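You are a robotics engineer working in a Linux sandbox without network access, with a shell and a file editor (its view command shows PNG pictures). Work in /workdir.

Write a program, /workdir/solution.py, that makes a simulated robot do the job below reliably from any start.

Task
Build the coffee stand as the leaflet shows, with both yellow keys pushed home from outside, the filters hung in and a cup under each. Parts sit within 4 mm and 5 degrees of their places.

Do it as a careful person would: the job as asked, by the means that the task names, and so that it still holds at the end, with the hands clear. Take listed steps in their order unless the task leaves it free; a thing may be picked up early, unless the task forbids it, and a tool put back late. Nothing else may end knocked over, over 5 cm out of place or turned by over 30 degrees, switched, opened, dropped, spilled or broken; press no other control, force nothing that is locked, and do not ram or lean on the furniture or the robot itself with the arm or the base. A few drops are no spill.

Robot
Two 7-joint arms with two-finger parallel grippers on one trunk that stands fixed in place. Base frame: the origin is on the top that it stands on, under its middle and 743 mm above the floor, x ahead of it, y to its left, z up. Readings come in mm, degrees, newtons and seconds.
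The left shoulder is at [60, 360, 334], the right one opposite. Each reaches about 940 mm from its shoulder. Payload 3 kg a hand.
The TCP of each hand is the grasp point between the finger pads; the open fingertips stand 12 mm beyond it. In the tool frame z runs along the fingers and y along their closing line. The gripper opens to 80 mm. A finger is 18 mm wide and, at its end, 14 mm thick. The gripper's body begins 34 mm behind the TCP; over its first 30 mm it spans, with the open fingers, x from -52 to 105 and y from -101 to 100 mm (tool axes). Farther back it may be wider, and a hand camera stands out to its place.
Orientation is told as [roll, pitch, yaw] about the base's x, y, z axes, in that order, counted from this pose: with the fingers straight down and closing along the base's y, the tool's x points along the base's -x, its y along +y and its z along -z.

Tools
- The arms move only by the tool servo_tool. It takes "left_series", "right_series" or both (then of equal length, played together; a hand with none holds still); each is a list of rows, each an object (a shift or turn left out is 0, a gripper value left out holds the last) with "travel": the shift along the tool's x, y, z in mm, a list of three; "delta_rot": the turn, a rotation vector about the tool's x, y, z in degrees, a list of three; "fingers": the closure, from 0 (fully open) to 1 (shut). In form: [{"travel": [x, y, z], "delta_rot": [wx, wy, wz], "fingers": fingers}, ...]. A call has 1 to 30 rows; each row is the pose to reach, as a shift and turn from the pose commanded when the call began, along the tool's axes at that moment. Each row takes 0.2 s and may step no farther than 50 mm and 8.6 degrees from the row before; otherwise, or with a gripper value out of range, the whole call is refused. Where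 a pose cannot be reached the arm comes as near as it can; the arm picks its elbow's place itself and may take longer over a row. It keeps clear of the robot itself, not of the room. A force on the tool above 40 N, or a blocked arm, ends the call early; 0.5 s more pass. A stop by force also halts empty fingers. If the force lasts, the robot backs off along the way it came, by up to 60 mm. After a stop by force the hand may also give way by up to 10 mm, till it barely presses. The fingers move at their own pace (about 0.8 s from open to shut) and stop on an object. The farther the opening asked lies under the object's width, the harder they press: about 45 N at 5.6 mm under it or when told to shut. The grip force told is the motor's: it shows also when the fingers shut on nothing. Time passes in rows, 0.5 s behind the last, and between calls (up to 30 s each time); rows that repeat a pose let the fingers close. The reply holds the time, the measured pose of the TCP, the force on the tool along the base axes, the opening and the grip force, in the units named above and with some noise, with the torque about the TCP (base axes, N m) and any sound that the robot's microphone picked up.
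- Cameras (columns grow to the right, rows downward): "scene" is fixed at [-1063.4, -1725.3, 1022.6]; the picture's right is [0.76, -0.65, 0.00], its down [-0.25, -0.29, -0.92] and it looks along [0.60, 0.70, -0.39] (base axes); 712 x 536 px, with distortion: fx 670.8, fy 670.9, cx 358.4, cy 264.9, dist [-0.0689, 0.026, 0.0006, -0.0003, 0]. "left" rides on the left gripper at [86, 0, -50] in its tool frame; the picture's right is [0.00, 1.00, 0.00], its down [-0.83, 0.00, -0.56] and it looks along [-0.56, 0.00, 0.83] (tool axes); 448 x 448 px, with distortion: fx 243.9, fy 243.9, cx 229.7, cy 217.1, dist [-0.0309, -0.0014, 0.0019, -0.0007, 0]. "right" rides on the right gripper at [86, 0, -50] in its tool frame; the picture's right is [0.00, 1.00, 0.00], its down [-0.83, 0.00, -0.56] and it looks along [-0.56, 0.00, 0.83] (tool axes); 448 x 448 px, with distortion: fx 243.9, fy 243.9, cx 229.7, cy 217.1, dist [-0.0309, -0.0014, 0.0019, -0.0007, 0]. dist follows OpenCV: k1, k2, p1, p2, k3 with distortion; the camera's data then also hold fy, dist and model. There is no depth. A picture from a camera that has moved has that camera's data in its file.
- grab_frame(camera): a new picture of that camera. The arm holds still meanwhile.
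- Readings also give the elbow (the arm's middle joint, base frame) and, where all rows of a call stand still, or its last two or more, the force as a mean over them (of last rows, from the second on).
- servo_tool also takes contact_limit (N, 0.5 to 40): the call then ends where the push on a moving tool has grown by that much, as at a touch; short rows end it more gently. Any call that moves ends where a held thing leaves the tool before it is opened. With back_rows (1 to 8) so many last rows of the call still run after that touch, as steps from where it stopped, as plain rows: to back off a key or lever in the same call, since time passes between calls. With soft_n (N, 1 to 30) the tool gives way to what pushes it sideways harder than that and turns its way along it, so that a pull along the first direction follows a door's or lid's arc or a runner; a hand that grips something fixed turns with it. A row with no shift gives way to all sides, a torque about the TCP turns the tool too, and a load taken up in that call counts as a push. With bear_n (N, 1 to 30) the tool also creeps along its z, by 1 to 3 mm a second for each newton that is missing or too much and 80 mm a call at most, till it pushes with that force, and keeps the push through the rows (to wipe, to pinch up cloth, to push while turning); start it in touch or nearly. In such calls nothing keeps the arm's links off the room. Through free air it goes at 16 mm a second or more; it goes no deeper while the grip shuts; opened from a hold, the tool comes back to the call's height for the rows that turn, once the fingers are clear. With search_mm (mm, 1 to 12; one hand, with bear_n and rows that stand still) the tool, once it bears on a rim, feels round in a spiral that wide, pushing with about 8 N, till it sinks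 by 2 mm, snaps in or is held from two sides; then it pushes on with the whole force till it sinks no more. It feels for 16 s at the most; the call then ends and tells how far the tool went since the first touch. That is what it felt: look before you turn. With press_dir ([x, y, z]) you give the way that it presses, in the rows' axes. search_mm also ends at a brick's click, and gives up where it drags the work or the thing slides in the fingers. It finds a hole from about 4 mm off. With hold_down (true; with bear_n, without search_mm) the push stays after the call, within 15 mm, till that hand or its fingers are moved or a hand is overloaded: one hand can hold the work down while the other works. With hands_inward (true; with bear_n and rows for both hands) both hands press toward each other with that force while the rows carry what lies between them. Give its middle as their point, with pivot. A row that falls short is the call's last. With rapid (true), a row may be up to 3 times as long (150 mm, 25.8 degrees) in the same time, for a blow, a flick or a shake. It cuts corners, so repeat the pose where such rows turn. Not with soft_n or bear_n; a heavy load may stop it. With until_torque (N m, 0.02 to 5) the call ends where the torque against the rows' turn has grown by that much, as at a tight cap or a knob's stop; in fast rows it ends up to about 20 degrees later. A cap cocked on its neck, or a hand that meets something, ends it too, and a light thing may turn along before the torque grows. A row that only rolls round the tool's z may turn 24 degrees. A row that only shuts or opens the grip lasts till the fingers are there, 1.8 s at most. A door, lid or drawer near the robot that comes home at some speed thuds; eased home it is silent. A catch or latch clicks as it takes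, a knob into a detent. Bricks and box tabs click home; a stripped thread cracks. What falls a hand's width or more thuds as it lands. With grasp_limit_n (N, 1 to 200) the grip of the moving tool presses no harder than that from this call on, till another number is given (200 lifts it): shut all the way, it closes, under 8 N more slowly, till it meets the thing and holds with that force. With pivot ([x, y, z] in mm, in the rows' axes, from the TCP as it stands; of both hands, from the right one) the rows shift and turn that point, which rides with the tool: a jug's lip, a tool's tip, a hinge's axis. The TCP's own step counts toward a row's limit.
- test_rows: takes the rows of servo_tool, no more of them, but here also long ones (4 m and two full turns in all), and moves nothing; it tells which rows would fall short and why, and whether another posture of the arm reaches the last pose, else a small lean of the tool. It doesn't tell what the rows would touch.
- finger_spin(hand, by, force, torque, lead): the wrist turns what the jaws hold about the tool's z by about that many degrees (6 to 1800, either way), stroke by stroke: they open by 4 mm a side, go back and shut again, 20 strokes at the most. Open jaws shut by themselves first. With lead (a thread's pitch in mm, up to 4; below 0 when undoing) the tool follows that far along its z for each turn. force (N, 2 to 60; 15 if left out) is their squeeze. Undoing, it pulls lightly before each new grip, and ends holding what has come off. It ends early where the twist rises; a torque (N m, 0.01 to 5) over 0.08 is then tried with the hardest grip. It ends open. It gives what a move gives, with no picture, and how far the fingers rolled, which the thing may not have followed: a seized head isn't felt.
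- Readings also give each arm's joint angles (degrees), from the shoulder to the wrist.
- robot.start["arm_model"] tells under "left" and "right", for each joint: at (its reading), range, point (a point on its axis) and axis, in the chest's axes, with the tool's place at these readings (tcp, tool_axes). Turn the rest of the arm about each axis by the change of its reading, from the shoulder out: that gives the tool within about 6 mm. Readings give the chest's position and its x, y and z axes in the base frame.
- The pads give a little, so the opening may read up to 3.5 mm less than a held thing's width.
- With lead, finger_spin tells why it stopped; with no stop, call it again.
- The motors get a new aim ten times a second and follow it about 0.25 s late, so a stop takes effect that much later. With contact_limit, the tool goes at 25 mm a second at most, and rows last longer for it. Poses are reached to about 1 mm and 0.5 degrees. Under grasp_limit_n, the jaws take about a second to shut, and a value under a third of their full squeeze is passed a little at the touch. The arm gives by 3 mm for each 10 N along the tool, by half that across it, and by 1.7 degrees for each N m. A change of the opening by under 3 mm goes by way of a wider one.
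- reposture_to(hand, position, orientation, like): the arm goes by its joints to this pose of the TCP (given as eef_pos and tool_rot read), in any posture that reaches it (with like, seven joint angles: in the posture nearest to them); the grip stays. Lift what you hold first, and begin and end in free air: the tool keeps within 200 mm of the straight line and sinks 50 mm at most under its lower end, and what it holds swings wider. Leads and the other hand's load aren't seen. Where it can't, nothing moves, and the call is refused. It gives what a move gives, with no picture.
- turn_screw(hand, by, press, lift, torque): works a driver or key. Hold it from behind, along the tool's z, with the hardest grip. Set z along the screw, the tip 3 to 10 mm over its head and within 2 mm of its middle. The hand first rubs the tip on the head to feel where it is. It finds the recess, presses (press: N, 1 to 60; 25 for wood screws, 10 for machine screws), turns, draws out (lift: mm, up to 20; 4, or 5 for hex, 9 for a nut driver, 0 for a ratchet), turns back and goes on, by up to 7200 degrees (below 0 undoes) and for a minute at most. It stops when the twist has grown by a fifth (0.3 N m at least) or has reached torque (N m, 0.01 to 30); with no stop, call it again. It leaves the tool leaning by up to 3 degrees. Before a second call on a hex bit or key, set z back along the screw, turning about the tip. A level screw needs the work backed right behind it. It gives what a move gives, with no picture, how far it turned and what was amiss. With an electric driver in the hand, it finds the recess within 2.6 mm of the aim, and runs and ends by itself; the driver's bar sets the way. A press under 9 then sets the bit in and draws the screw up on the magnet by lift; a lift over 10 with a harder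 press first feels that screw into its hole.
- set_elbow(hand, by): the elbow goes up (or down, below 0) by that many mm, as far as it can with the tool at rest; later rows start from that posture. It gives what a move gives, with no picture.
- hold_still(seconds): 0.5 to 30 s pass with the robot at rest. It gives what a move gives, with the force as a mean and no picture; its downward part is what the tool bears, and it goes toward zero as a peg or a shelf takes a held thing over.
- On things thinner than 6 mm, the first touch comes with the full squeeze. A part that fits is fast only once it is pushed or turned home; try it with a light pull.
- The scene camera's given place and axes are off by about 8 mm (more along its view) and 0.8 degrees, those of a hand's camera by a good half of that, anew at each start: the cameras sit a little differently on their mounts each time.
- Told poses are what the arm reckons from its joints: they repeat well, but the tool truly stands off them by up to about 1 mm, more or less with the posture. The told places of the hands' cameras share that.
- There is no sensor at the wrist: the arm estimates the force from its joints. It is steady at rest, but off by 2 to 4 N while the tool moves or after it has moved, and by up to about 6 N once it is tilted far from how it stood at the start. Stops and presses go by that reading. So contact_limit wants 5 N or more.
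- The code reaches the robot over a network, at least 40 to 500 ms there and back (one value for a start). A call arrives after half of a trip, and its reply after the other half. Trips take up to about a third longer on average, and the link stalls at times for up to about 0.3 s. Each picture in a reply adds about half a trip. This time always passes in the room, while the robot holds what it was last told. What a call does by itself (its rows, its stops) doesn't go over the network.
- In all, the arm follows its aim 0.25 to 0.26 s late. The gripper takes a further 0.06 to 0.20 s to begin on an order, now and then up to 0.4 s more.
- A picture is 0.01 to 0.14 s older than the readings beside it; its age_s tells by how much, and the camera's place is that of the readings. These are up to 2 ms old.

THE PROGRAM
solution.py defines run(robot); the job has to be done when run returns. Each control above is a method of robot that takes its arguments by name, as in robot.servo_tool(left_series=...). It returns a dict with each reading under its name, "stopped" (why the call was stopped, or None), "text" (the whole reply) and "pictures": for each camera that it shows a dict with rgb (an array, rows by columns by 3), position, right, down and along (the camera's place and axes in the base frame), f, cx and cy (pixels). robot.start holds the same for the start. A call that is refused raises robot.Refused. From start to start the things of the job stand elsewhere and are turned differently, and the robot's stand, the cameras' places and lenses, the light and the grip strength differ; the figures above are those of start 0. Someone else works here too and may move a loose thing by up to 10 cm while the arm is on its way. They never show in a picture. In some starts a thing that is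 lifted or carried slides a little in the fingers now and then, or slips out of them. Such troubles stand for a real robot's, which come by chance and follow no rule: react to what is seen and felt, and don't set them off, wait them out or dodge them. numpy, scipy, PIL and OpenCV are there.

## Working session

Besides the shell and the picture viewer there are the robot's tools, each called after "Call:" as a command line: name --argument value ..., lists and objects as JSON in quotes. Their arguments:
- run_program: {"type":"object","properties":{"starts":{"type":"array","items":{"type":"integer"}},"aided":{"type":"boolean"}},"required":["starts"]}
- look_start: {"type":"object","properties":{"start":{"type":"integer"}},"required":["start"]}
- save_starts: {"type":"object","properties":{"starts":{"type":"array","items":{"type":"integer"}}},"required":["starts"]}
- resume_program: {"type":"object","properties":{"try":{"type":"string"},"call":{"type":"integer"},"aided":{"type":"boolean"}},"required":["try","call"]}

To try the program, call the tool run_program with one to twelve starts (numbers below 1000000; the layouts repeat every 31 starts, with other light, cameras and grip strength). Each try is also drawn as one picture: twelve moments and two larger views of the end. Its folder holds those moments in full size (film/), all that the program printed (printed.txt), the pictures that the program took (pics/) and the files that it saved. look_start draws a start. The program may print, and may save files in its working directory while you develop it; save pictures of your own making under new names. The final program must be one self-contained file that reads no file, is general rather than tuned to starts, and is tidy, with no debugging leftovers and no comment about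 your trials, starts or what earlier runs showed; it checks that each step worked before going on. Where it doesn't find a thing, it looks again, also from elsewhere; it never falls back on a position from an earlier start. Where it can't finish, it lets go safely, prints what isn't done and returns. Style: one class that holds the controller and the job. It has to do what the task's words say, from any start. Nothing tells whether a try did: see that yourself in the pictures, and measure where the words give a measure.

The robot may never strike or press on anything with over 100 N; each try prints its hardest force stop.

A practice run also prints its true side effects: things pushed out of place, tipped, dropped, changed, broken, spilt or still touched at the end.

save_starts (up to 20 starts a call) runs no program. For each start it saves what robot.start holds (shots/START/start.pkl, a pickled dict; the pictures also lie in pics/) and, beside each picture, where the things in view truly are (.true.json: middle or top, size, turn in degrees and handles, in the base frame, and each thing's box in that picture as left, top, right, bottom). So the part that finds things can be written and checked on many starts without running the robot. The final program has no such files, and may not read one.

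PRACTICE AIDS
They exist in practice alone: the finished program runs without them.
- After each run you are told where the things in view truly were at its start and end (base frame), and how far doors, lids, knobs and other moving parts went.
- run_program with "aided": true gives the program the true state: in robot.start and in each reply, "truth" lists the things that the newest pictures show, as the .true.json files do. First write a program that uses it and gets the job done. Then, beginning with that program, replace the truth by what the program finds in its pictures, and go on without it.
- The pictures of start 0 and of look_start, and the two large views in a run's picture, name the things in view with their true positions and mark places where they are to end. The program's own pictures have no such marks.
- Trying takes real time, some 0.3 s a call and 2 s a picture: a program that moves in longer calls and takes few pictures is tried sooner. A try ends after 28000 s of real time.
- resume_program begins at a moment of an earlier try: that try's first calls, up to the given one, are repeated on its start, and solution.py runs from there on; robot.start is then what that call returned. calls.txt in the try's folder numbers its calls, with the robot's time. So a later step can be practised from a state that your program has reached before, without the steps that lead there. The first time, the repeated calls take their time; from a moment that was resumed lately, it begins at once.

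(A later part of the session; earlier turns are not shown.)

```bash
cd /workdir; cat src/60_plan.py
```

```text
    # ------------------------------------------------------------------- planning a move

    def hand_room(self, tools, opening, things, floor=0):
        """The room that the hand has at each pose; a coarse look first spares most of the work."""
        balls = hand_balls(opening)
        rooms = self.room(self.spread(tools, balls[::9]), things, 36, floor)
        close = np.flatnonzero((rooms > 0) & (rooms < 35))
        if len(close):
            rooms[close] = self.room(self.spread(np.array(tools)[close], balls), things, 15, floor)
        return np.minimum(rooms, 15)

    def stroke_room(self, tools, ways, opening, things, floor=0, shares=(0, 0.15, 0.35, 0.65, 1)):
        """The hand's least room on the straight ways that lead to the poses from the given offsets."""
        tools, rooms = np.array(tools), np.full(len(tools), 15.0)
        for share in shares:
            alive = np.flatnonzero(rooms > 0)
            if len(alive):
                poses = tools[alive]
                poses[:, :3, 3] += share * np.broadcast_to(ways, (len(tools), 3))[alive]
                rooms[alive] = np.minimum(rooms[alive], self.hand_room(poses, opening, things, floor))
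        return rooms

    @staticmethod
    def sweep_room(points, way, things):
        """The least gap between the things and points that are moved along a way of offsets."""
        steps = resample([(0, 0, 0), *way], 8)[0]
        return distance_to(things, (points + steps[:, None]).reshape(-1, 3), 12).min()

    def way_out(self, thing, others, movable, up):
        """The way on which a thing comes free, and the things that would be lifted with it."""
        points = points_of(thing)
        if thing.kind == 'key' and thing.pose[2, 3] > SHOULDER_Z:
            return [-36 * thing.pose[:3, 0], -36 * thing.pose[:3, 0] + up / 2], []
        if thing.kind != 'filter':
            return [up / 9, up], [t for t in movable if self.sweep_room(points, [up], [t]) < (3 if t.kind == 'filter' else -1)]
        asides = [up / 9] + [carry(turn('z', yaw), step) for step in ((20, 0, 25), (45, 0, 4)) for yaw in range(0, 360, 30)]
        ways = [[aside, aside * [1, 1, 0] + 1.2 * up] for aside in asides]
        rooms = [min(self.sweep_room(points[::2], way, others), 1.5) - 0.03 * np.hypot(*way[0][:2]) for way in ways]
        return ways[np.argmax(rooms)], []

    def open_grasps(self, thing, grasps, others, movable, way):
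        """The grasps that the hand can come in to, each with a cost and the things that are in its way."""
        found = []
        near = [t for t in others if distance_to([t], points_of(thing)[::5], 260).min() < 260]
        for opening, group in itertools.groupby(sorted(grasps, key=lambda g: g.opening), lambda g: g.opening):
            group = list(group)
            tools = np.array([thing.pose @ g.pose for g in group])
            costs = np.where(self.stroke_room(tools, -HOVER * tools[:, :3, 2], opening, [thing]) > 0.4, 0, np.inf)
            blockers = [[] for _ in group]
            for other in near:
                alive = np.flatnonzero(costs < np.inf)
                if not len(alive):
                    break
                rooms = self.stroke_room(tools[alive], -HOVER * tools[alive, :3, 2], opening, [other], -99)
                for offset in way:
                    shares = np.linspace(0, 1, int(np.linalg.norm(offset) / 30) + 2)[1:]
                    rooms = np.minimum(rooms, self.stroke_room(tools[alive], offset, opening, [other], -99, shares))
                blocked = rooms < (4 if other.kind == 'filter' else 1)
                costs[alive] += np.where(blocked, toll(other) if other in movable else np.inf, 1.5 * ramp(rooms, 12, 1))
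                for i in alive[blocked]:
                    blockers[i].append(other)
            found += [Record(grasp=g, cost=g.cost + c, blockers=b) for g, c, b in zip(group, costs, blockers) if c < np.inf]
        return sorted(found, key=lambda option: option.cost)

    def stroke(self, hand, postures, costs, tools, things):
        """The first posture from which the arm follows a row of tool poses with ease, at its first pose."""
        low, high = self.arms[hand].limits
        for angles in postures[costs < np.inf]:
            found, reached = self.solve(hand, np.array(tools), np.tile(angles, (len(tools), 1)), pull=0, rounds=12)
            if (reached.all() and np.abs(found - angles).max() < 0.9 and np.minimum(found - low, high - found).min() > 0.1
                    and self.arm_room(hand, found, things, PARKED).min() > 6):
                return found[0]
        return None

    def pickups(self, thing, grasps, others, movable, way, effort=FAIR):
        """The ways in which either arm can come to a thing and take it along a way, the best first."""
        grasps = [g for g in grasps if (thing.pose @ g.pose)[2, 2] < (-0.55 if effort < THOROUGH else 0)]
        options = self.open_grasps(thing, grasps, others, movable, way)
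        spare = self.chance.permutation(np.arange(15, len(options)))[:effort]
        options = options[:15] + [options[i] for i in spare]
        found = []
        for hand in HANDS if options else ():
            tools = [thing.pose @ option.grasp.pose for option in options]
            for option, tool, postures, costs in zip(options, tools, *self.postures(hand, tools)):
                if costs[0] < np.inf:
                    stay = [t for t in others if t not in option.blockers]
                    row = [tool @ shift(z=-HOVER), tool, *(moved(tool, w) for w in way)]
                    found.append(Record(thing=thing, hand=hand, grasp=option.grasp, blockers=option.blockers, way=way,
                                        cost=option.cost + costs[0] + self.doubt(hand, thing, option.grasp),
                                        taking=functools.cache(functools.partial(self.stroke, hand, postures, costs, row, stay))))
        return sorted(found, key=lambda pickup: pickup.cost)

    def doubt(self, hand, thing, chosen):
        """A cost for ways that are like those that went wrong before."""
        return sum(0.4 + 1.5 * (gap(chosen.pose, frame)[1] < 20)
                   for other, kind, frame in self.failures if (other, kind) == (hand, thing.kind))

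    def liftings(self, thing, others, movable=(), effort=FAIR):
        """The pickups that bring a thing clear of all around it: straight up or, at an arm's foot, outward."""
        out = min(((self.middle(thing) - arm.points[0]) * [1, 1, 0] for arm in self.arms.values()), key=np.linalg.norm)
        for up in (HOVER * UP, 70 * unit(out) + 55 * UP):
            way, burdens = self.way_out(thing, others, movable, up)
            found = self.pickups(thing, GRASPS[thing.kind](thing.pose[2, :3]), [t for t in others if t not in burdens],
                                 movable, way, effort)
            if np.linalg.norm(out) > 270 or any(pickup.taking() is not None for pickup in found):
                break
        for pickup in found:
            pickup.blockers = burdens + pickup.blockers
            pickup.cost += sum(map(toll, burdens))
        return found

    def moves(self, pickups, goals, others):
        """Yields the ways to set a thing down at one of the goals after one of the pickups, the best first."""
        pairs = [(pickup.cost + goal.cost + 0.5 * (1 + tool[2, 2]), pickup, goal, tool)
                 for goal in goals for pickup in pickups
                 if (tool := goal.pose @ pickup.grasp.pose)[2, 2] < 0.3 and (pickup.grasp.seats or goal.place is None)]
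        pairs = (pair for pair in sorted(pairs, key=lambda pair: pair[0]) if pair[1].taking() is not None
                 and self.hand_room([pair[3]], pair[1].grasp.opening, others, -3)[0] > 0.5)
        for _ in range(12):
            batch, options = list(itertools.islice(pairs, 50)), []
            for hand in HANDS:
                own = [pair for pair in batch if pair[1].hand == hand]
                if own:
                    options += zip(own, *self.postures(hand, [pair[3] for pair in own], [pair[1].taking() for pair in own]))
            for (cost, pickup, goal, tool), postures, costs in sorted(options, key=lambda o: o[0][0] + o[2][0]):
                ways = [*goal.way, -HOVER * tool[:3, 2]]
                if costs[0] == np.inf or self.stroke_room([tool] * len(ways), ways, pickup.grasp.opening, others, -3).min() < 0.5:
                    continue
                setting = self.stroke(pickup.hand, postures, costs, [moved(tool, w) for w in ways] + [tool], others)
                if setting is not None:
                    yield Record(**{**vars(pickup), 'cost': cost + costs[0]}, goal=goal, setting=setting)

    def all(self, kind):
        return [thing for thing in self.things if thing.kind == kind]

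    def stand(self):
        """The base's pose, turned so that its y axis points to the front, where the handles go."""
        base = self.all('base')[0].pose if self.site is None else self.site
        return base if base[:3, 1] @ self.front > 0 else base @ turn('z', 180)

    def seats(self, kind, side, turns=None):
        """Where a thing of a kind may sit in the stand, on one side of its middle."""
        up, out = np.array([0, 0, 1.0]), side * self.stand()[:3, 0]
        if kind == 'upright':
            places = [shift(side * MORTISE_X, 0, BASE_TOP - TENON) @ turn('yz', -90, yaw) for yaw in (0, 180)]
            way = [70 * up, (TENON + 12) * up]
        elif kind == 'board':
            places, way = [shift(z=SHOULDER_Z) @ turn('z', yaw) for yaw in (0, 180)], [85 * up, 50 * up]
        elif kind == 'key':
            places = [turn('z', 90 - 90 * side) @ shift(MORTISE_X + 7, 0, BOARD_TOP) @ turn('z', 180)]
            way = [42 * out + 50 * up, 42 * out + 3 * up]
        else:
            places = [shift(side * SEAT_X, 0, SEAT_Z if kind == 'cup' else BOARD_TOP) @ turn('z', 90 + yaw)
                      for yaw in turns or [0]]
            way = [70 * up, 15 * up] if kind == 'cup' else [125 * up, 60 * up]
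        return [spot(self.stand() @ place, way, place=place, side=side, final=not turns) for place in places]

    def free_seats(self, thing, turns=None):
        """The seats that no other thing of its kind fills; those next to one that is still loose cost more."""
        fellows = [other for other in self.all(thing.kind) if other is not thing]
        taken = [other.seat.side for other in fellows if other.seat]
        seats = [seat for side in sides_of(thing.kind) if side not in taken for seat in self.seats(thing.kind, side, turns)]
        for seat in seats if thing.kind == 'upright' else ():
            seat.cost += 2 * ramp(distance_to(list(filter(self.loose, fellows)), seat.pose[None, :3, 3], 300)[0], 300, 100)
        return seats

    def homes(self):
        """The goals for the rack when it goes back: its own place, or very near it."""
        home = self.all('rack')[0].pose if self.rack_home is None else self.rack_home
        others = [t for t in self.things if t.kind != 'rack' and not self.loose(t)]
        offsets = [(0, 0, 0)] + [carry(turn('z', way), (far, 0, 0)) for far in (16, 34) for way in range(0, 360, 60)]
        homes = [spot(moved(home, offset) @ turn('z', yaw), LOWERING, np.linalg.norm(offset) / 10 + abs(yaw) / 8, final=True)
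                 for offset in offsets for yaw in (0, -14, 14)]
        return [goal for goal in homes if distance_to(others, points_of(part('rack', goal.pose)), 5).min() > 3]

    def built(self, kinds):
        """The stand's parts of these kinds, as they will sit."""
        return [part(kind, self.stand() if kind == 'base' else self.seats(kind, side)[0].pose)
                for kind in kinds for side in sides_of(kind)]

    @staticmethod
    def loose(thing):
        return thing.kind in ASIDE and thing.seat is None

    def chart_table(self, views):
        """Notes which points lie well within the table's top; returns nooks where a thing may lie unnoticed."""
        xs, ys = (np.arange(low - 100, high + 100, 20) for low, high in TABLE)
        points = lattice(xs, ys, [0])
        bare, seen = np.zeros(len(points)), np.zeros(len(points))
        for view in views:
            shown = self.in_sight(view, points, self.things)
            bare[shown] += self.sample(self.colour(view, 'plain'), self.project(view, points[shown]))
            seen += shown
        nearest, robot = distance_to(self.found(), points, 300), distance_to(self.all('trunk'), points, 90)
        top = (((bare > 0.7 * seen) | (nearest < 60) | (robot < 90)) & (nearest < 300)).reshape(len(xs), -1).astype(np.uint8)
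        if not len(self.top):
            self.top = points[cv2.erode(top, np.ones((7, 7)), borderValue=0).ravel() > 0, :2]
        within = cv2.erode(cv2.morphologyEx(top, cv2.MORPH_CLOSE, np.ones((7, 7))), np.ones((5, 5)), borderValue=0)
        doubt = np.exp(-bare / 2) * (nearest > 4) * (robot > 10) * (points[:, 0] > 40)
        doubt, nooks = cv2.GaussianBlur(within * doubt.reshape(top.shape), (0, 0), 1.5).ravel(), []
        for _ in range(4):
            nooks.append(points[np.argmax(doubt)] + 20 * UP)
            doubt[np.linalg.norm(points - nooks[-1], axis=1) < 180] = 0
        return nooks

    def off_top(self, points):
        """How far each point lies beside the inner part of the table's top, once that is known."""
        return np.linalg.norm(points[:, None, :2] - self.top, axis=2).min(1) if len(self.top) else np.zeros(len(points))

    def rests(self, thing, clear_of, count):
        """Places on the table, as goals, where a thing is in nobody's way and easy to take up again."""
        kind, ways, tries = thing.kind, ways_to_lay(thing), 20000
        reserved = self.built(STEPS[:1]) + ([part('rack', self.rack_home)] if self.rack_home is not None and kind != 'rack' else [])
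        if self.site is not None:
            reserved.append(part('base', blend(self.all('base')[0].pose, self.site, 0.5)))
        places = self.top[self.chance.integers(len(self.top), size=tries)] + self.chance.uniform(-8, 8, (tries, 2))
        lyings, yaws = self.chance.integers(len(ways), size=tries), self.chance.uniform(0, 360, tries)
        if kind in ('rack', 'board'):       # as a rule, a small shift makes room enough
            places[::3] = self.chance.normal(self.middle(thing)[:2], 120, places[::3].shape)
            yaws[::3] = self.chance.normal(heading(thing.pose), 20, yaws[::3].shape)
        frames = np.tile(np.eye(4), (tries, 1, 1))
        frames[:, :3, :3], frames[:, :2, 3] = Rotation.from_rotvec(np.outer(yaws, UP), degrees=True).as_matrix(), places
        afters = frames @ np.array([way.after for way in ways])[lyings]
        points = self.spread(afters, load_points(kind)[::len(load_points(kind)) // 64])[..., :3]
        cells = np.round((points[..., :2] - self.top[0]) / 20) @ [1000, 1]
        fits = np.flatnonzero(np.isin(cells, np.round((self.top - self.top[0]) / 20) @ [1000, 1]).all(1))
        needs = [(self.besides(thing), 45 if kind == 'filter' else 22), (reserved, 45)]
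        needs += [([other], min(20 + 15 * thing.shifts, 50) + 85 * (other.kind != 'stroke')) for other in clear_of]
        for step, (things, need) in itertools.product((8, 1), needs):
            probes = points[fits[:tries if step > 1 else 1500], ::step]
            fits = fits[:len(probes)][(distance_to(things, probes.reshape(-1, 3), need + 1) > need).reshape(probes.shape[:2]).all(1)]
        crowding = self.all('rack') if kind != 'rack' and any(map(self.loose, self.all('upright'))) else []
        gaps, spare, leeway = (distance_to(things, points[fits].reshape(-1, 3), 230).reshape(-1, points.shape[1]).min(1)
                               for things in (self.besides(thing), reserved, crowding))
        outward = places[fits, None] - [arm.points[0, :2] for arm in self.arms.values()]
        reach = np.linalg.norm(outward, axis=2)
        costs = (ramp(gaps, 110, 20) + ramp(spare, 130, 45) + ramp(leeway, 230, 130) + ramp(reach.min(1), 560, 720)
                 + np.linalg.norm(places[fits] - self.middle(thing)[:2], axis=1) / (200 if kind == 'rack' else 700))
        ranks = costs + 2 * ramp(reach.min(1), 360, 220) + ramp(reach.max(1), 700, 900) * (kind != 'rack')
        if kind == 'upright':       # it is stood up most easily when its head points away from an arm
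            ranks += 2 * ramp(((unit(outward) * afters[fits, None, :2, 0]).sum(2) * (np.abs(reach - 500) < 180)).max(1), 0.9, 0.3)
        best = np.argsort(ranks + self.chance.uniform(0, 0.7, len(fits)))[:count]
        return [spot(frames[i] @ ways[lyings[i]].pose, LOWERING, cost + ways[lyings[i]].cost, after=afters[i])
                for i, cost in zip(fits[best], costs[best])]

    def later_world(self, thing):
        """The other things as they will be when a thing's turn has come."""
        earlier = STEPS[:(*STEPS, 'rack').index(thing.kind)]
        return [t for t in self.besides(thing) if t.kind not in earlier] + self.built(earlier)

    def onward(self, thing, rest):
        """What it will cost to bring a thing from a rest to its place, when its turn has come."""
        others = self.later_world(thing)
        pickups = self.liftings(part(thing.kind, rest.after), others, effort=BRIEF)
        seats = self.homes() if thing.kind == 'rack' else [s for s in self.free_seats(thing) if rest.side in (None, s.side)]
        move = next(self.moves(pickups, seats, others), None)
        if move:
            return min(move.cost, 15)
        if thing.kind == 'filter' and rest.place is None and (move := next(self.moves(pickups, self.free_seats(thing, ASKEW), others), None)):
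            return min(move.cost + DETOUR, 15)
        return 15 if any(pickup.taking() is not None for pickup in pickups) else 25

    def detour(self, thing, pickups, rests):
        """The best move to one of the rests, counting the way on from there."""
        best, tried = None, []
        for move in self.moves(pickups, rests, self.besides(thing)):
            if move.goal not in tried:
                tried.append(move.goal)
                onward = self.onward(thing, move.goal)
                move.cost += DETOUR + onward
                best = move if best is None or move.cost < best.cost else best
                if len(tried) > 14 or (len(tried) > 2 and best.cost < move.cost - onward + 7):
                    break
        return best

    def move_aside(self, thing, pickups, keep=()):
        """The best move to a rest on the table; where the handiest rests don't serve, many more are weighed."""
        best = None
        for count in (45, 600) if any(pickup.taking() is not None for pickup in pickups) else ():
            move = self.detour(thing, pickups, self.rests(thing, keep, count))
            best = min(filter(None, (best, move)), key=lambda m: m.cost, default=None)
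            if best and best.cost < pickups[0].cost + DETOUR + 15:
                break
        return best

    def best_move(self, thing, pickups, goals, keep):
        """The cheapest move to one of the goals, straight or by way of a rest; with no goals, to a rest."""
        move = next(self.moves(pickups, goals, self.besides(thing)), None)
        if move is None and goals and thing.kind == 'filter' and thing.seat is None:
            move = self.detour(thing, pickups, self.free_seats(thing, ASKEW))
        if move is None or (move.cost > pickups[0].cost + 6 and thing.kind != 'filter'):
            move = min(filter(None, (move, self.move_aside(thing, pickups, keep))), key=lambda m: m.cost, default=None)
        return move

    def next_move(self, thing, goals=(), keep=()):
        """The next move toward bringing a thing to one of the goals, or else out of the way of `keep`."""
        others = self.besides(thing)
        movable = [t for t in others if self.loose(t) and t not in keep]
        for effort in (FAIR, THOROUGH):
            pickups = self.liftings(thing, others, movable, effort)
            while move := pickups and self.best_move(thing, pickups, goals, keep):
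                if not move.blockers:
                    return move
                blocker = min(move.blockers, key=lambda t: t.kind != 'filter')
                strokes = [part('stroke', moved(thing.pose @ move.grasp.pose, offset)) for offset in (0, move.way[-1])]
                if first := self.next_move(blocker, (), [*keep, thing, *strokes]):
                    return Record(**{**vars(first), 'cost': move.cost})
                movable.remove(blocker)
                pickups = [pickup for pickup in pickups if blocker not in pickup.blockers]
        return None

    def choose_site(self):
        """A pose for the base at which both its ends are in easy reach; None if it may stay."""
        base = self.all('base')[0]
        fixed = [t for t in self.besides(base) if not self.loose(t)]
        shoulders = np.array([arm.points[0, :2] for arm in self.arms.values()])
        square = np.clip(-heading(base.pose) % 180 - 90, -24, 24)
        options = []
        for x, y, spin in lattice(np.arange(-120, 260, 12), np.arange(-180, 260, 12), (0, square / 2, square)):
            site = moved(base.pose, (x, y, 0)) @ turn('z', spin)
            reach = np.linalg.norm(carry(site, [(s * 186, 0, 0) for s in SIDES])[:, None, :2] - shoulders, axis=2)
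            cramp = 12 * ramp(reach.min(), 305, 250) + 6 * ramp(reach.max(), 780, 900) + abs(square - spin) / 20
            options.append((cramp + np.hypot(x, y) / 150 + bool(x or y or spin), site))
        best, least = None, np.inf
        for cost, site in sorted(options, key=lambda option: option[0])[:400]:
            if cost < least:
                cost += 12 * ramp(distance_to(fixed, carry(site, BASE_RIM), 200).min(), 125, 45)
                cost += sum(ASIDE.get(t.kind, np.inf) for t in self.swept(site)) / 2
                best, least = (site, cost) if cost < least else (best, least)
        return best if best is not None and max(gap(best, base.pose)) > 1 else None

    def swept(self, site):
        """The things that the base would hit on its way to a site."""
        base = self.all('base')[0]
        shares = np.linspace(0, 1, int(max(gap(base.pose, site)) / 10) + 2)
        points = np.vstack([carry(blend(base.pose, site, share), BASE_RIM) for share in shares])
        return [t for t in self.besides(base)
                if distance_to([t], points, 12).min() < min(distance_to([t], points[:len(BASE_RIM)], 12).min() - 1, 8)]

    def hemmed_in(self, thing):
        """Whether the parts that come before a thing will make it hard to take from where it lies."""
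        later = self.later_world(thing)
        stand = [t for t in later if t not in self.things]
        if distance_to(stand, points_of(thing), 150).min() > 140:
            return False
        costs = [next((p.cost for p in self.liftings(thing, things, [t for t in self.things if self.loose(t)], BRIEF)
                       if p.grasp.seats and p.taking() is not None), np.inf)
                 for things in (later, [t for t in later if t not in stand])]
        return costs[0] >= costs[1] + 2
```

```bash
cd /workdir; cat src/80_look.py src/85_hands.py
```

```text
    # ---------------------------------------------------------------------- looking around

    def survey(self):
        """Views of the whole table, taken from above all that may stand on it."""
        known, views = self.things, []
        self.things = known + ([] if self.all('leaflet') else [part('clutter', np.eye(4))])
        try:
            for hand, eye, pitch, yaw in SURVEY:
                tool = pose(eye) @ turn('yz', pitch, yaw) @ DOWN @ pose(-MOUNT[:3, 3])
                postures, costs = self.postures(hand, [tool])
                with contextlib.suppress(Setback):
                    self.go(hand, postures[0, 0], 80)
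                    views.append(self.look(hand))
        finally:
            self.things = known
        return views

    def inspect(self, point, distance=300):
        """Yields views of a point from sides that are open, each from another direction."""
        eyes = [pose(point) @ turn('zyz', roll, slant, around) @ DOWN @ shift(z=-distance)
                for slant, step in ((8, 120), (25, 45), (42, 45)) for around in range(0, 360, step)
                for roll in range(0, 360, 60)]
        tools = np.array([eye @ inverse(MOUNT) for eye in eyes])
        tools = tools[(tools[:, 2, 2] < -0.7) & (self.hand_room(tools, 80, self.things) > 14)]
        options = []
        for hand in HANDS if len(tools) else ():
            postures, costs = (each[:, 0] for each in self.postures(hand, tools))
            fine = (costs < np.inf) & (self.arm_room(hand, postures, self.things, PARKED) > 15)
            for tool, posture, cost in zip(tools[fine], postures[fine], costs[fine]):
                eye = (tool @ MOUNT)[:3, 3]
                hidden = distance_to(self.things, np.linspace(point, eye, 30)[6:], 15).min() < 12
                options.append(Record(hand=hand, posture=posture, way=unit(eye - point), cost=cost + 4 * hidden))
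        for _ in range(min(len(options), 9)):
            options.sort(key=lambda o: -o.cost - 0.5 * np.abs(o.posture - self.joints(o.hand)).max())
            best = options.pop()
            try:
                self.go(best.hand, best.posture, 80)
            except Setback:
                continue
            yield self.look(best.hand)
            for option in options:
                option.cost += 4 * ramp(option.way @ best.way, 0.8, 0.98)

    def glance(self, hand, offset):
        """A view from a little to the side of where the hand is, if there is room for that."""
        here, things = self.tool(hand), self.besides(self.held[hand])
        tools = np.array([here @ pose(np.multiply(offset, side)) for side in SIDES])
        postures, reached = self.solve(hand, tools, np.tile(self.joints(hand), (2, 1)), pull=0, rounds=12)
        rooms = reached * np.minimum(self.hand_room(tools, self.opening(hand), things), self.arm_room(hand, postures, things))
        if rooms.max() < 10:
            return []
        self.slide(hand, tools[np.argmax(rooms)])
        view = self.look(hand)
        self.slide(hand, here)
        return [view]

    def confirm(self, thing, views, freedom=None, spread=8):
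        """Refits a thing to the views; tells whether they show it near where it was thought to be."""
        freedom, before = LOOKS[thing.kind].freedom if freedom is None else freedom, thing.pose
        self.fit([thing], views, freedom, (2, 2, 2))
        best, thing.pose = copy.copy(thing), before
        self.refit(thing, views, freedom, spread)
        if thing.match > best.match + 0.04:
            best = copy.copy(thing)
        if thing.kind == 'cup' and not self.holder(thing):
            thing.pose = best.pose
            ratings = self.handle_ratings(thing, views)
            if ratings.max() > max(ratings[0] + 3, 5):
                thing.pose = thing.pose @ turn('z', 2 * np.argmax(ratings))
                self.fit([thing], views, freedom, (2, 2))
                best = copy.copy(thing)
        self.note('confirm', thing.kind, round(float(best.match), 2), int(best.seen), np.round(gap(before, best.pose), 1))  #DEV
        shown = best.match >= LOOKS[thing.kind].least and points_of(best)[:, 2].min() > -6
        thing.pose, thing.match, thing.seen = best.pose if shown else before, best.match, best.seen
        return shown

    def stand_seen(self, views, kinds=('base', 'board')):
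        """The stand's pose as the views show it, which evens out the arm's own error; None if it has moved."""
        frame = [t for t in self.things if t.kind in kinds and (t.seat or t.kind == 'base')]
        known, stand = [thing.pose for thing in frame], self.stand()
        self.fit(frame, views, FIRM, joined=True)
        change = frame[0].pose @ inverse(known[0])
        for thing, placed in zip(frame, known):
            thing.pose = placed
        seen = sum(thing.seen for thing in frame)
        self.note('stand', [(t.kind[:2], round(float(t.match), 2), int(t.seen)) for t in frame], (change @ stand - stand)[:2, 3], round(gap(change, np.eye(4))[1], 1))  #DEV
        if seen > 60 and sum(thing.match * (thing.seen + 15) for thing in frame) < 0.3 * seen:
            self.all('base')[0].sure = False
            return None
        self.all('base')[0].sure &= bool(gap(change @ stand, stand)[0] < 2.5)
        return change @ stand if seen > 30 else stand

    def sits(self, thing, views):
        """Whether the views show a part in its seat; roughly will do where it is brought home by feel."""
        stand = self.stand_seen(views)
        seat = thing.pose = (self.stand() if stand is None else stand) @ thing.seat.place
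        loose_key = thing.kind == 'key' and not thing.checked
        shown = self.confirm(thing, views, FREE, 12 if loose_key else 4)
        distance, angle = np.linalg.norm(self.middle(thing) - self.middle(part(thing.kind, seat))), gap(thing.pose, seat)[1]
        self.note('sits', thing.kind, shown, round(distance, 1), round(angle, 1))  #DEV
        by_feel = loose_key or thing.kind in ('upright', 'board') or not thing.seat.final
        fine = shown and distance < (16 if loose_key else 7 if by_feel else 3.5) and angle < (10 if by_feel else 3.7)
        if fine or not shown:
            thing.pose = self.stand() @ thing.seat.place
        return fine

    def stays(self, thing, views):
        """Whether the views clearly show a thing about where it was thought to be."""
        if thing.seat:
            return self.sits(thing, views) and thing.seen > 50
        return self.confirm(thing, views, spread=14) and plain(thing) and self.credible(thing, views)

    def recognise(self, thing, views, area):
        """Whether the views show a thing where it was, or else anywhere in an area; it is put there."""
        if self.stays(thing, views):
            return True
        seat, self.things = thing.seat, self.besides(thing)
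        found = [thing] if seat and plain(thing) else self.detect(thing.kind, views, 1, area, fallen=True)
        self.things.append(thing)
        for again in found:
            thing.pose, thing.match = again.pose, again.match
            if seat and np.any(np.greater(gap(thing.pose, self.stand() @ seat.place), (3.5, 3.7))):
                thing.seat = None
        return bool(found) or bool(seat and self.has_colour(thing, views))

    def seek(self, thing):
        """Finds a thing that may have moved, from more and more sides; if not, it is forgotten. Returns the views."""
        place, before, views = self.middle(thing), thing.pose, []
        thing.sure, thing.checked, shown = True, False, False
        for distance, reach in ((300, 190), (430, 400)):
            views += itertools.islice(self.inspect(place, distance), 3)
            thing.pose = before
            if shown := self.recognise(thing, views, [(x - reach, x + reach) for x in place[:2]]):
                break
        if shown and np.linalg.norm(self.middle(thing) - place) > 150:
            views += itertools.islice(self.inspect(self.middle(thing)), 2)
            shown = self.recognise(thing, views, [(x - 120, x + 120) for x in self.middle(thing)[:2]])
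        self.note('seek', thing.kind, shown, self.middle(thing), thing.pose[2, :3], round(float(thing.match), 2), bool(thing.seat))  #DEV
        if thing.kind in ('base', 'rack'):      # they look the same from both sides
            thing.pose = thing.pose @ turn('z', 180 * (gap(thing.pose, before)[1] > 90))
        if not shown:
            self.things = self.besides(thing)
        elif thing.kind == 'base':
            self.sited &= gap(thing.pose, before)[0] < 25
            for inside in (t for t in self.things if t.seat):
                inside.pose = self.stand() @ inside.seat.place
        return views

    def make_sure(self):
        """Looks for all the things that may have moved."""
        views = []
        for thing in sorted(self.found(), key=lambda t: (t.kind != 'base', bool(t.seat), t.match)):
            if not thing.sure:
                thing.sure = True
                if thing.kind == 'base' or not (views and self.stays(thing, views)):
                    views = self.seek(thing)

    def take_stock(self):
        """Looks over the whole table for the things that aren't known yet, and then into its nooks."""
        views = self.survey()
        if not self.table_tint:
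            self.calibrate(views)
        for fallen in (False, True):
            for kind in filter(self.missing, LOOKS):
                self.things += self.detect(kind, views, self.missing(kind), fallen=fallen)
            nooks = self.chart_table(views)
        self.things += [part('beyond', leaflet.pose) for leaflet in self.all('leaflet') if not self.all('beyond')]
        self.note('stock', [(t.kind, self.middle(t).round(), round(float(t.match), 2)) for t in self.found()], nooks)  #DEV
        for kind in filter(self.missing, LOOKS):
            hints = self.spots(LOOKS[kind].colour, views, TABLE) if kind in ('key', 'filter') else []
            hints = [hint for hint in hints if self.off_top(hint[None])[0] < 120
                     and distance_to(self.all(kind) + self.all('leaflet'), hint[None], 20)[0] > 5]
            for place in hints[:2] + nooks:
                if self.missing(kind):
                    self.note('look around', kind, place)  #DEV
                    near = list(itertools.islice(self.inspect(place), 3))
                    self.things += self.detect(kind, near, self.missing(kind), [(x - 190, x + 190) for x in place[:2]], True)

    # ------------------------------------------------------------- taking and setting down

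    def reach_in(self, hand, tool, opening, width, beyond=0):
        """Comes in to a pose by feel and shuts the fingers there; backs off if they don't find that width."""
        try:
            self.glide(hand, tool @ shift(z=-40), 80)
            if self.feel(hand, tool @ shift(z=beyond)) > 3 + beyond:
                raise Setback('the hand met something on its way in')
            if self.set_fingers(hand, 0):
                self.set_fingers(hand, 0)
            if abs(self.opening(hand) + 1 - width) > max(3, width / 14):
                raise Setback('the fingers did not find what they were to hold')
        except Setback:
            self.back_off(hand, opening, tool)
            raise

    def back_off(self, hand, opening, tool):
        """Opens the fingers, and draws the hand back from a pose."""
        self.set_fingers(hand, opening)
        if gap(self.tool(hand), tool)[0] < 20:
            self.slide(hand, self.tool(hand) @ shift(z=-25), 40)
        self.slide(hand, tool @ shift(z=-HOVER))

    def take(self, move):
        """Looks at a thing from close by and closes the fingers on it; tells whether it still lay as planned."""
        hand, thing, chosen = move.hand, move.thing, move.grasp
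        self.go(hand, move.taking(), chosen.opening)
        planned, views = thing.pose, [self.look(hand)]
        if thing.kind == 'filter':
            views += self.glance(hand, (0, 45, 0))
        thing.sure = self.confirm(thing, views)
        tool = thing.pose @ chosen.pose
        if not thing.sure or np.any(np.greater(gap(planned @ chosen.pose, tool), (7, 7))):
            return False
        thing.sure = False
        self.reach_in(hand, tool, chosen.opening, chosen.width, 3 if thing.kind == 'base' else 0)
        for other in self.all('filter'):
            other.sure &= other is not thing and distance_to([thing], points_of(other), 3).min() > 2.5 or bool(other.seat)
        thing.in_hand, thing.seat, thing.checked = inverse(chosen.pose), None, False
        self.held[hand], self.grip[hand] = thing, self.opening(hand)
        return True

    def lift(self, move):
        hand, start = move.hand, self.tool(move.hand)
        try:
            self.feel(hand, moved(start, move.way[0]), 25)
        finally:
            self.slide(hand, moved(start, move.way[-1]), 80)

    def check_hold(self, hand):
        """Sees how the held thing sits in the fingers; it may have slid down and swung. Returns the view."""
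        thing, view, tool = self.held[hand], self.look(hand), self.tool(hand)
        freedom, looks = GRIPPED if thing.kind == 'filter' else HELD, LOOKS[thing.kind]
        expected = thing.pose  #DEV
        self.confirm(thing, [view], SLID if thing.kind == 'key' else freedom)
        if thing.match < looks.held and thing.seen > 30:
            best, down = copy.copy(thing), tool[2, 1] * tool[:3, 1] - UP
            for drop, swing in itertools.product((0, 8, 16), sorted(range(-60, 61, 12), key=abs)):
                thing.pose = moved(tool @ turn('y', swing) @ thing.in_hand, drop * down)
                self.refit(thing, [view], freedom, 12)
                if thing.match > max(best.match + 0.06, looks.least + 0.05) and thing.seen > best.seen / 2:
                    best = copy.copy(thing)
            thing.pose, thing.match = best.pose, best.match
            self.note('!! in-hand search', round(float(best.match), 2), np.round(gap(best.pose, expected), 1))  #DEV
        thing.in_hand = inverse(tool) @ thing.pose
        return view

    def bring(self, hand, placed):
        """The tool's pose that puts the held thing at a pose."""
        return placed @ inverse(self.held[hand].in_hand)

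    def release(self, hand, opening):
        self.held[hand] = None
        self.back_off(hand, opening, self.tool(hand))

    def press(self, hand, direction, force, **options):
        """Pushes along a direction with a force for a moment."""
        along = (direction @ self.tool(hand)[:3, :3]).tolist()
        self.act('servo_tool', **{hand + '_series': [{}] * 5}, bear_n=force, press_dir=along, **options)

    def aim(self, move):
        """Looks at the held thing and at the stand; returns the pose that the thing is to reach."""
        view = self.check_hold(move.hand)
        if np.any(np.greater(gap(inverse(move.thing.in_hand), move.grasp.pose), (14, 14))):
            raise Setback(f'the {move.thing.kind} has slid in the fingers')
        if move.goal.place is None:
            return move.goal.pose
        stand = self.stand_seen([view], STEPS[:4] if move.thing.kind == 'key' else ('base', 'board'))
        if stand is None:
            raise Setback('the stand is not where it was')
        return stand @ move.goal.place

    def short_of(self, hand, placed, direction):
        """How far the held thing still has to go along a direction."""
        return (self.middle(part(self.held[hand].kind, placed)) - self.middle(self.held[hand])) @ direction

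    def sink(self, hand, placed, limit, depth, places=AROUND):
        """Lowers the held thing by feel, at place after place, till it comes within `depth` of its seat."""
        for attempt, offset in enumerate(places):
            aimed = moved(placed, self.stand()[:3, :2] @ offset)
            if attempt:
                self.slide(hand, moved(self.tool(hand), 6 * UP), 30)
                self.slide(hand, self.bring(hand, moved(aimed, self.short_of(hand, placed, -UP) * UP)), 30)
            self.feel(hand, self.bring(hand, moved(aimed, -4 * UP)), limit)
            self.note('sink short', np.round(offset, 1), self.short_of(hand, placed, -UP))  #DEV
            if self.short_of(hand, placed, -UP) < depth:
                return
        raise Setback(f'the {self.held[hand].kind} does not go in')

    def plug(self, hand, placed):
        """Feels a tenon into its mortise, or the board onto its tenons, and pushes it home."""
        self.sink(hand, placed, 10, (TENON if self.held[hand].kind == 'upright' else 38) - 6)
        self.press(hand, -UP, 20)
        if self.short_of(hand, placed, -UP) > 3.5:
            self.press(hand, -UP, 25, search_mm=3)
        self.note('plug short after press', self.short_of(hand, placed, -UP), (self.held[hand].pose - placed)[:3, 3])  #DEV
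        if self.short_of(hand, placed, -UP) > 3.5:
            raise Setback(f'the {self.held[hand].kind} does not go home')

    def thread(self, hand, placed, out):
        """Feels for the board with a key's shank, and slides the key along it into the tenon.

        A key that sticks on its way is let go for a moment, so that it can settle.
        """
        self.feel(hand, self.bring(hand, moved(placed, out - 5 * UP)), 6)
        level = self.held[hand].pose[2, 3] - placed[2, 3] + 0.5
        self.slide(hand, self.bring(hand, moved(placed, out + level * UP)))
        home = self.bring(hand, moved(placed, level * UP))
        short = self.feel(hand, home, 9)
        self.note('key level', level, 'short', short)  #DEV
        if 6 < short < 20:
            self.set_fingers(hand, 21)
            self.set_fingers(hand, 0)
            short = self.feel(hand, home, 9)
            self.note('key short again', short)  #DEV
        if short > 12:
            raise Setback('the key does not go in')

    def lay(self, hand, placed):
        """Lowers the held thing till it rests."""
        short = self.feel(hand, self.bring(hand, moved(placed, -5 * UP)), 6) - 5
        self.note('down short', short)  #DEV
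        if short > 8:
            raise Setback(f'something is in the way of the {self.held[hand].kind}')

    def set_down(self, move):
        """Brings the held thing to its goal, lets go, and sees how it stands."""
        hand, thing, goal = move.hand, move.thing, move.goal
        self.go(hand, move.setting)
        above, near = goal.way
        placed, start = self.aim(move), self.tool(hand)
        try:
            self.glide(hand, self.bring(hand, moved(placed, above)), 60)
            self.glide(hand, self.bring(hand, moved(placed, near)), 60)
            if goal.place is not None:
                placed = self.aim(move)
                self.glide(hand, self.bring(hand, moved(placed, near)), 60)
            if goal.place is None or thing.kind == 'cup':
                self.lay(hand, placed)
            elif thing.kind == 'filter':
                self.sink(hand, placed, 6, 8, AROUND[:13])
            elif thing.kind == 'key':
                self.thread(hand, placed, near * [1, 1, 0])
            else:
                self.plug(hand, placed)
        except Setback:
            if self.held[hand] and self.short_of(hand, moved(placed, near), unit(near)) > 2:
                self.slide(hand, moved(self.tool(hand), self.short_of(hand, moved(placed, near), unit(near)) * unit(near)), 30)
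            self.slide(hand, start, 60)
            raise
        self.release(hand, move.grasp.opening)
        views = [self.look(hand)]
        if goal.place is None:
            thing.pose, thing.shifts = goal.after, thing.shifts + 1
            thing.sure = self.confirm(thing, views) and plain(thing) and np.all(np.less(gap(thing.pose, goal.after), (12, 10)))
        else:
            thing.seat, thing.pose = goal, placed
            thing.sure = self.sits(thing, views)
        self.note('set', thing.kind, thing.sure, np.round(gap(thing.pose, placed), 1))  #DEV

    def change_plan(self, move, goals):
        """A new move for the thing in the hand, as it is held now: to one of the goals, or else to a rest."""
        held = Record(**{**vars(move.grasp), 'pose': inverse(move.thing.in_hand)})
        pickup = Record(thing=move.thing, hand=move.hand, grasp=held, blockers=[], cost=0,
                        taking=lambda: self.joints(move.hand))
        return next(self.moves([pickup], goals, self.besides(move.thing)), None) or self.move_aside(move.thing, [pickup])

    def put_away(self, hand):
        """Lowers the held thing, just as it is held, over the clearest spot near by, and lets go."""
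        thing, tool = self.held[hand], self.tool(hand)
        load, others = points_of(thing), self.besides(thing)
        offsets = lattice(*[np.arange(-200, 201, 40)] * 2, [-load[:, 2].min()])
        tools = np.array([moved(tool, offset) for offset in offsets])
        rooms = self.room(self.spread([pose(o) for o in offsets], load), others, 60, -99) + self.hand_room(tools, 80, others, -99)
        on_top = self.off_top(self.middle(thing) + offsets) < 20
        reached = self.solve(hand, tools, np.tile(self.joints(hand), (len(tools), 1)), pull=0, rounds=20)[1]
        best = np.argmax(rooms + 100 * on_top + 50 * reached - np.linalg.norm(offsets[:, :2], axis=1) / 20)
        self.feel(hand, moved(tool, offsets[best] * [1, 1, 0]), 10)
        self.feel(hand, moved(self.tool(hand), (offsets[best, 2] - 20) * UP), 8)
        self.release(hand, 80)
        thing.sure = False

    def deliver(self, move):
        """Sets the held thing down; where that fails, it tries again, and then looks for a rest."""
        hand, goal = move.hand, move.goal
        for attempt in range(5):
            try:
                return self.set_down(move)
            except Setback as setback:
                if not self.held[hand]:
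                    raise
                self.note('SETBACK holding', setback)  #DEV
            again = attempt < 2 and self.all('base')[0].sure and (goal.final or goal.place is not None)
            self.failures += [(hand, move.thing.kind, move.grasp.pose)] * (attempt == 2)
            if not (move := self.change_plan(move, [goal] if again else [])):
                break
        self.put_away(hand)
        raise Setback('a thing could not be set down where it should be')

    def shift_base(self, move):
        """Carries the base just over the table to its site."""
        hand, base, start, site = move.hand, move.thing, move.thing.pose, self.site
        self.sited = False
        try:
            self.slide(hand, moved(self.tool(hand), 9 * UP), 15)
            for share in np.linspace(0, 1, int(gap(start, site)[0] / 120) + 2)[1:]:
                if self.slide(hand, self.bring(hand, moved(blend(start, site, share), 9 * UP)), 22):
                    raise Setback('the base was stopped on its way')
            self.feel(hand, self.bring(hand, moved(site, -2 * UP)), 12)
            self.sited = True
        finally:
            self.release(hand, move.grasp.opening)
            base.pose, self.site = pose(base.pose[:3, 3] * [1, 1, 0]) @ turn('z', heading(base.pose)), None

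    def pinch(self, move):
        """Squeezes a key's head against its tenon; the fingers' opening tells that it is home."""
        hand, key, chosen = move.hand, move.thing, move.grasp
        self.go(hand, move.taking(), chosen.opening)
        stand = self.stand_seen([self.look(hand)], STEPS[:4])
        if stand is None:
            raise Setback('the stand is not where it was')
        tool, key.sure = stand @ key.seat.place @ chosen.pose, False
        self.reach_in(hand, tool, chosen.opening, chosen.width)
        key.sure = key.checked = self.opening(hand) < chosen.width + 1.2
        self.back_off(hand, chosen.opening, tool)
        if not key.checked:
            raise Setback('the key does not go home')

    def perform(self, move):
        thing = move.thing
        self.note('MOVE', thing.kind, move.hand, *(('to', move.goal.side, move.goal.final, move.goal.pose[:3, 3]) if move.goal else ['pinch']), 'cost', round(move.cost, 1), 'w', move.grasp.width)  #DEV
        try:
            if move.goal is None:
                self.pinch(move)
            elif not self.take(move):
                self.note('replan')  #DEV
            elif thing.kind == 'base':
                self.shift_base(move)
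            else:
                if thing.kind == 'rack' and self.rack_home is None:
                    self.rack_home = thing.pose
                self.lift(move)
                self.deliver(move)
        except Setback:
            self.failures.append((move.hand, thing.kind, move.grasp.pose))
            raise
```

```bash
cd /workdir; cat dry.py; cat all5.sh; cat pr.sh; cat devhook.py; cat pk.py; cat build.py; cat ed.py; ls
```

```text
from dev import *
import plan2d,warnings
warnings.simplefilter('ignore')
class Dry(CoffeeStand):
    def setq(s,h,q):
        T=s.forward(h,q)[0][0]; s.state=dict(s.state); s.state[h+'_joint angles']=np.degrees(q); s.state[h+'_eef_pos']=T[:3,3]
        s.state[h+'_tool_rot']=Rotation.from_matrix((T@DOWN)[:3,:3]).as_euler('xyz',degrees=True)
    def dump(s,tag,*x):
        pickle.dump(({k:v for k,v in vars(s).items() if k not in('robot','ims')},x),open(f'v/st_{s.no}_{tag}.pkl','wb'))
    def travel(s,h,q):
        if np.abs(s.joints(h)-q).max()<0.03: return
        w=s.route(h,s.joints(h),q,s.opening(h),25) or s.o.append("~") or s.route(h,s.joints(h),q,s.opening(h),10)
        if w is None: s.o.append('!!NOROUTE%d'%s.n); s.dump('route%d'%s.n,h,q)
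        s.setq(h,q)
    def review(s): return True
    def make_sure(s): pass
    def set_fingers(s,h,o,**k): s.state=dict(s.state); s.state[h+'_opening']=o
    def sl(s,h,T): s.setq(h,s.solve(h,T[None],s.joints(h)[None],pull=0,rounds=15)[0][0])
    def perform(s,m):
        h=m.hand; t=m.thing
        if len(sys.argv)==2: s.dump('m%d'%s.n); s.ims.append(plan2d.draw(s.things,'%d %s'%(s.n,t.kind),.36))
        if m.goal is None:
            s.go(h,m.taking(),m.grasp.opening); t.checked=True; s.o.append('p'+h[0]); return
        s.go(h,m.taking(),m.grasp.opening); T=t.pose@m.grasp.pose; s.sl(h,moved(T,m.way[-1])); s.held[h]=t; t.in_hand=inverse(m.grasp.pose); s.set_fingers(h,m.grasp.width)
        if t.kind=='base': s.site=None
        else: s.go(h,m.setting)
        s.held[h]=None; s.set_fingers(h,m.grasp.opening)
        if t.kind=='rack' and s.rack_home is None: s.rack_home=t.pose
        a=T; b=m.goal.pose@m.grasp.pose
        s.o.append('%s%s%s%.0f/%.0f'%(t.kind[0].upper() if m.goal.final else t.kind[:2], '^' if m.goal.place is not None and not m.goal.final else ':',h[0],np.degrees(np.arccos(min(1,-a[2,2]))),np.degrees(np.arccos(min(1,-b[2,2])))))
        t.pose=m.goal.after; t.seat=m.goal if m.goal.place is not None else None; t.shifts+=t.seat is None
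        s.sl(h,b@shift(z=-HOVER)); s.n+=1
def restore(f):
    d,x=pickle.load(open(f,'rb')); job=Dry.__new__(Dry); vars(job).update(d); return job,x
def dry(n):
    job,V,T=mk(n); job.__class__=Dry; job.o=[]; job.ims=[]; job.n=0; job.no=n; t0=time.time()
    job.things,job.mount,job.table_tint,job.top=pickle.load(open(f'sv/full{n}.pkl','rb')); job.things=[part(t.kind,t.pose) for t in job.things]
    job.all('beyond')[0].pose=shift(min(job.middle(job.all('leaflet')[0])[0]+115,765))
    for h in HANDS: job.setq(h,PARKED)
    ims=[plan2d.draw(job.things,str(n),.45)]; fails=0
    while job.n<30:
        try:
            if not job.advance(): break
        except Setback as e:
            job.o.append('!!'+str(e).replace('no way to put a ','').replace(' in its place','')[:12]); job.dump('stuck'); fails+=1
            if fails>1: break
    if not all(k.checked for k in job.all('key')): job.o.append('!!pinch')
    r=job.all('rack')[0]
    if job.rack_home is not None and gap(r.pose,job.rack_home)[0]>40: job.o.append('!!RACK')
    ims.append(plan2d.draw(job.things,str(n),.45))
    if job.ims: mont(job.ims[:16],'v/m.png',4)
    cv2.imwrite(f'v/dry{n}.png',np.hstack(ims))
    print(n,'%ds'%(time.time()-t0),job.n,job.stand()[:2,3].round(),*job.o,flush=True)
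if __name__=='__main__':
    for a in sys.argv[1:]: dry(int(a))
export OMP_NUM_THREADS=1 OPENBLAS_NUM_THREADS=1; (python3 t5.py $(seq 0 15) > v/o1.txt & sleep 2; python3 t5.py $(seq 16 30) > v/o2.txt; wait); cat v/o1.txt v/o2.txt | awk 'NF>2'
# bash pr.sh script n1 n2 ... : two processes
export OMP_NUM_THREADS=1 OPENBLAS_NUM_THREADS=1; s=$1; shift; a=(); b=(); i=0; for x in "$@"; do if (( i++ % 2 )); then b+=($x); else a+=($x); fi; done
(python3 $s ${a[@]} > v/o1.txt 2>&1 & sleep 2; python3 $s ${b[@]} > v/o2.txt 2>&1; wait); cat v/o1.txt v/o2.txt | sort -n -s
# ---- dev only
import sys, time, pickle, os, traceback, json, warnings
np.set_printoptions(precision=1, suppress=True, linewidth=200)
LIMIT = 1500
class Dev(CoffeeStand):
    def __init__(self, robot):
        self.logf = open('log.txt', 'w'); self.t0 = time.time(); self.ncall = 0; self.truth = robot.start.get('truth')
        if robot.start.get('t', 1) > 0.01:
            d, c = [l.split() for l in open('/workdir/resume.txt') if l.split()[0].split('start')[1].split('_')[0] == str(start_no())][-1]
            vars(self).update(pickle.load(open('/workdir/runs/%s/ck%s.pkl' % (d, c), 'rb')))
            self.robot = robot; self.resumed = True; self.state = dict(self.state, **robot.start)
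        else:
            self.resumed = False
            super().__init__(robot)
    def checkpoint(self):
        d = {k: v for k, v in vars(self).items() if k not in ('robot', 'logf', 't0', 'resumed')}
        d['state'] = {k: v for k, v in self.state.items() if k != 'pictures'}
        pickle.dump(d, open('ck%d.pkl' % self.ncall, 'wb')); self.log('CHECKPOINT', self.ncall)
    def log(self, *a):
        print('[%d %.0fs r%.0f]' % (self.ncall, self.state['t'], time.time() - self.t0), *[round(float(x), 2) if isinstance(x, float) else x for x in a], file=self.logf, flush=True)
    def note(self, *a):
        self.log(*a)
        if a[0] in ('set', 'seek', 'sits') and self.truth:
            key = dict(filter='cloth', board='board', base='base').get(a[1], a[1])
            self.log('    truth', [(t['centre'], t['yaw'], t.get('tilt')) for t in self.truth if key in t['name']], [(t['centre'], t['yaw']) for t in self.truth if 'base' in t['name']], 'mine', [(self.middle(t).round(1).tolist(), round(heading(t.pose))) for t in self.all(a[1])])
    def act(self, control, **k):
        self.ncall += 1
        if self.ncall > LIMIT: raise SystemExit('DEV LIMIT')
        h = k.get('hand') or ('left' if 'left_series' in k else 'right')
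        try:
            r = super().act(control, **k)
        except self.robot.Refused as e:
            self.log(' ', control, h, 'REFUSED', e, np.degrees(self.joints(h)).round(), np.round(k.get('like', 0)), np.round(k.get('position', 0))); raise
        s = self.state
        extra = ' '.join('%s=%s' % (a[:6], b) for a, b in k.items() if a not in ('hand', 'left_series', 'right_series', 'position', 'orientation', 'like', 'press_dir'))
        if control == 'reposture_to': extra = 'dq=%.0f' % np.abs(np.array(k['like']) - s[h + '_joint angles']).max()
        snd = [l for l in s['text'].splitlines() if 'sound' in l.lower() or 'heard' in l.lower() or 'micro' in l.lower()]
        self.log(' ', control[:5], h[0], extra, np.array(s[h + '_eef_pos']), 'F', np.array(s[h + '_contact_force']), 'op', s[h + '_opening'], ('TOUCH' if 'as much as was asked' in (r or '') else (r or '')[:110]), *snd)
        odd = [l for l in s['text'].splitlines() if not l.startswith(('t:', 'left', 'right', 'chest', 'stopped', 'stops so'))]
        if odd: self.log('     TEXT', ' | '.join(odd)[:400])
        return r
    def look(self, hand):
        self.ncall += 1
        r = self.robot.grab_frame(camera=hand); self.truth = r.get('truth')
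        shot = dict(cam=hand, pic=r['pictures'][hand], st={k: v for k, v in self.state.items() if k != 'pictures'}, truth=r.get('truth'), call=self.ncall,
                    things=[Record(**vars(t)) for t in self.things], mount=dict(self.mount), tint=dict(self.table_tint), held={h: next((i for i, t in enumerate(self.things) if t is self.held[h]), None) for h in HANDS})
        pickle.dump(shot, open('shot%03d.pkl' % self.ncall, 'wb'))
        self.log('  look', hand[0])
        return self.make_view(hand, r['pictures'][hand])
    def load_world(self, n):
        self.things, self.mount, self.table_tint, self.top = pickle.load(open('/workdir/sv/full%d.pkl' % n, 'rb'))
        self.things = [part(t.kind, t.pose) for t in self.things]
def start_no():
    return int(os.getcwd().split('start')[-1].split('_')[0])
def run(robot):
    job = Dev(robot)
    pickle.dump({k: v for k, v in robot.start.items() if k != 'pictures'}, open('start.pkl', 'wb'))
    try:
        main(job)
    except (Exception, SystemExit):
        job.log(traceback.format_exc()); print(traceback.format_exc()[-400:])
def main(job):
    job.build()
"""pk.py RUN CALL .. : plan view of checkpoints"""
from t22 import *
import plan2d
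def last(run): return max(int(f.split('ck')[-1][:-4]) for f in glob.glob(f'runs/{run}/ck*.pkl'))
if __name__=='__main__':
    a=sys.argv[1:]; ims=[plan2d.draw(ck(r,int(c) or last(r)).things,r+' '+c,.55) for r,c in zip(a[::2],a[1::2])]
    cv2.imwrite('v/m.png',np.hstack(ims))
import glob,sys,re
def source(dev=True,skip=()):
    t=''.join(open(f).read() for f in sorted(glob.glob('/workdir/src/*.py')) if not any(s in f for s in skip))
    if not dev: t=''.join(l for l in t.splitlines(True) if not l.rstrip().endswith('#DEV'))
    return t
if __name__=='__main__':
    mode=sys.argv[1] if len(sys.argv)>1 else 'dev'
    t=source(mode!='final')
    if mode!='final':
        t+='\n\n'+open('/workdir/devhook.py').read()
        if mode!='dev': t+='\n\n'+open(mode).read()
    compile(t,'solution.py','exec'); open('/workdir/solution.py','w').write(t)
def _p(f): return '/workdir/src/'+f+('' if f.endswith('.py') else '.py')
def sub(f,a,b,new):
    f=_p(f); t=open(f).read(); i=t.index(a); j=t.index(b,i+1) if b else len(t); open(f,'w').write(t[:i]+new+t[j:])
def rep(f,a,b):
    f=_p(f); t=open(f).read(); assert t.count(a)==1,(f,a,t.count(a)); open(f,'w').write(t.replace(a,b))
__pycache__
_sol.py
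all5.sh
build.py
data.py
dev.py
devhook.py
diag.py
dry.py
e1.py
e2.py
e20.py
e3.py
e4.py
ed.py
geo.py
kin.py
lg.sh
lg2.sh
lib0.py
meas.py
mkfull.py
mont.py
par.sh
pics
pk.py
plan2d.py
pr.sh
resume.txt
runs
shots
shots.py
solution.py
src
start0
sv
t1.py
t10.py
t11.py
t12.py
t13.py
t14.py
t15.py
t16.py
t17.py
t18.py
t19.py
t2.py
t20.py
t21.py
t22.py
t23.py
t24.py
t25.py
t26.py
t27.py
t28.py
t29.py
t3.py
t30.py
t31.py
t32.py
t33.py
t34.py
t35.py
t36.py
t37.py
t4.py
t40.py
t41.py
t42.py
t43.py
t44.py
t5.py
t6.py
t7.py
t8.py
t9.py
tab.py
v
```

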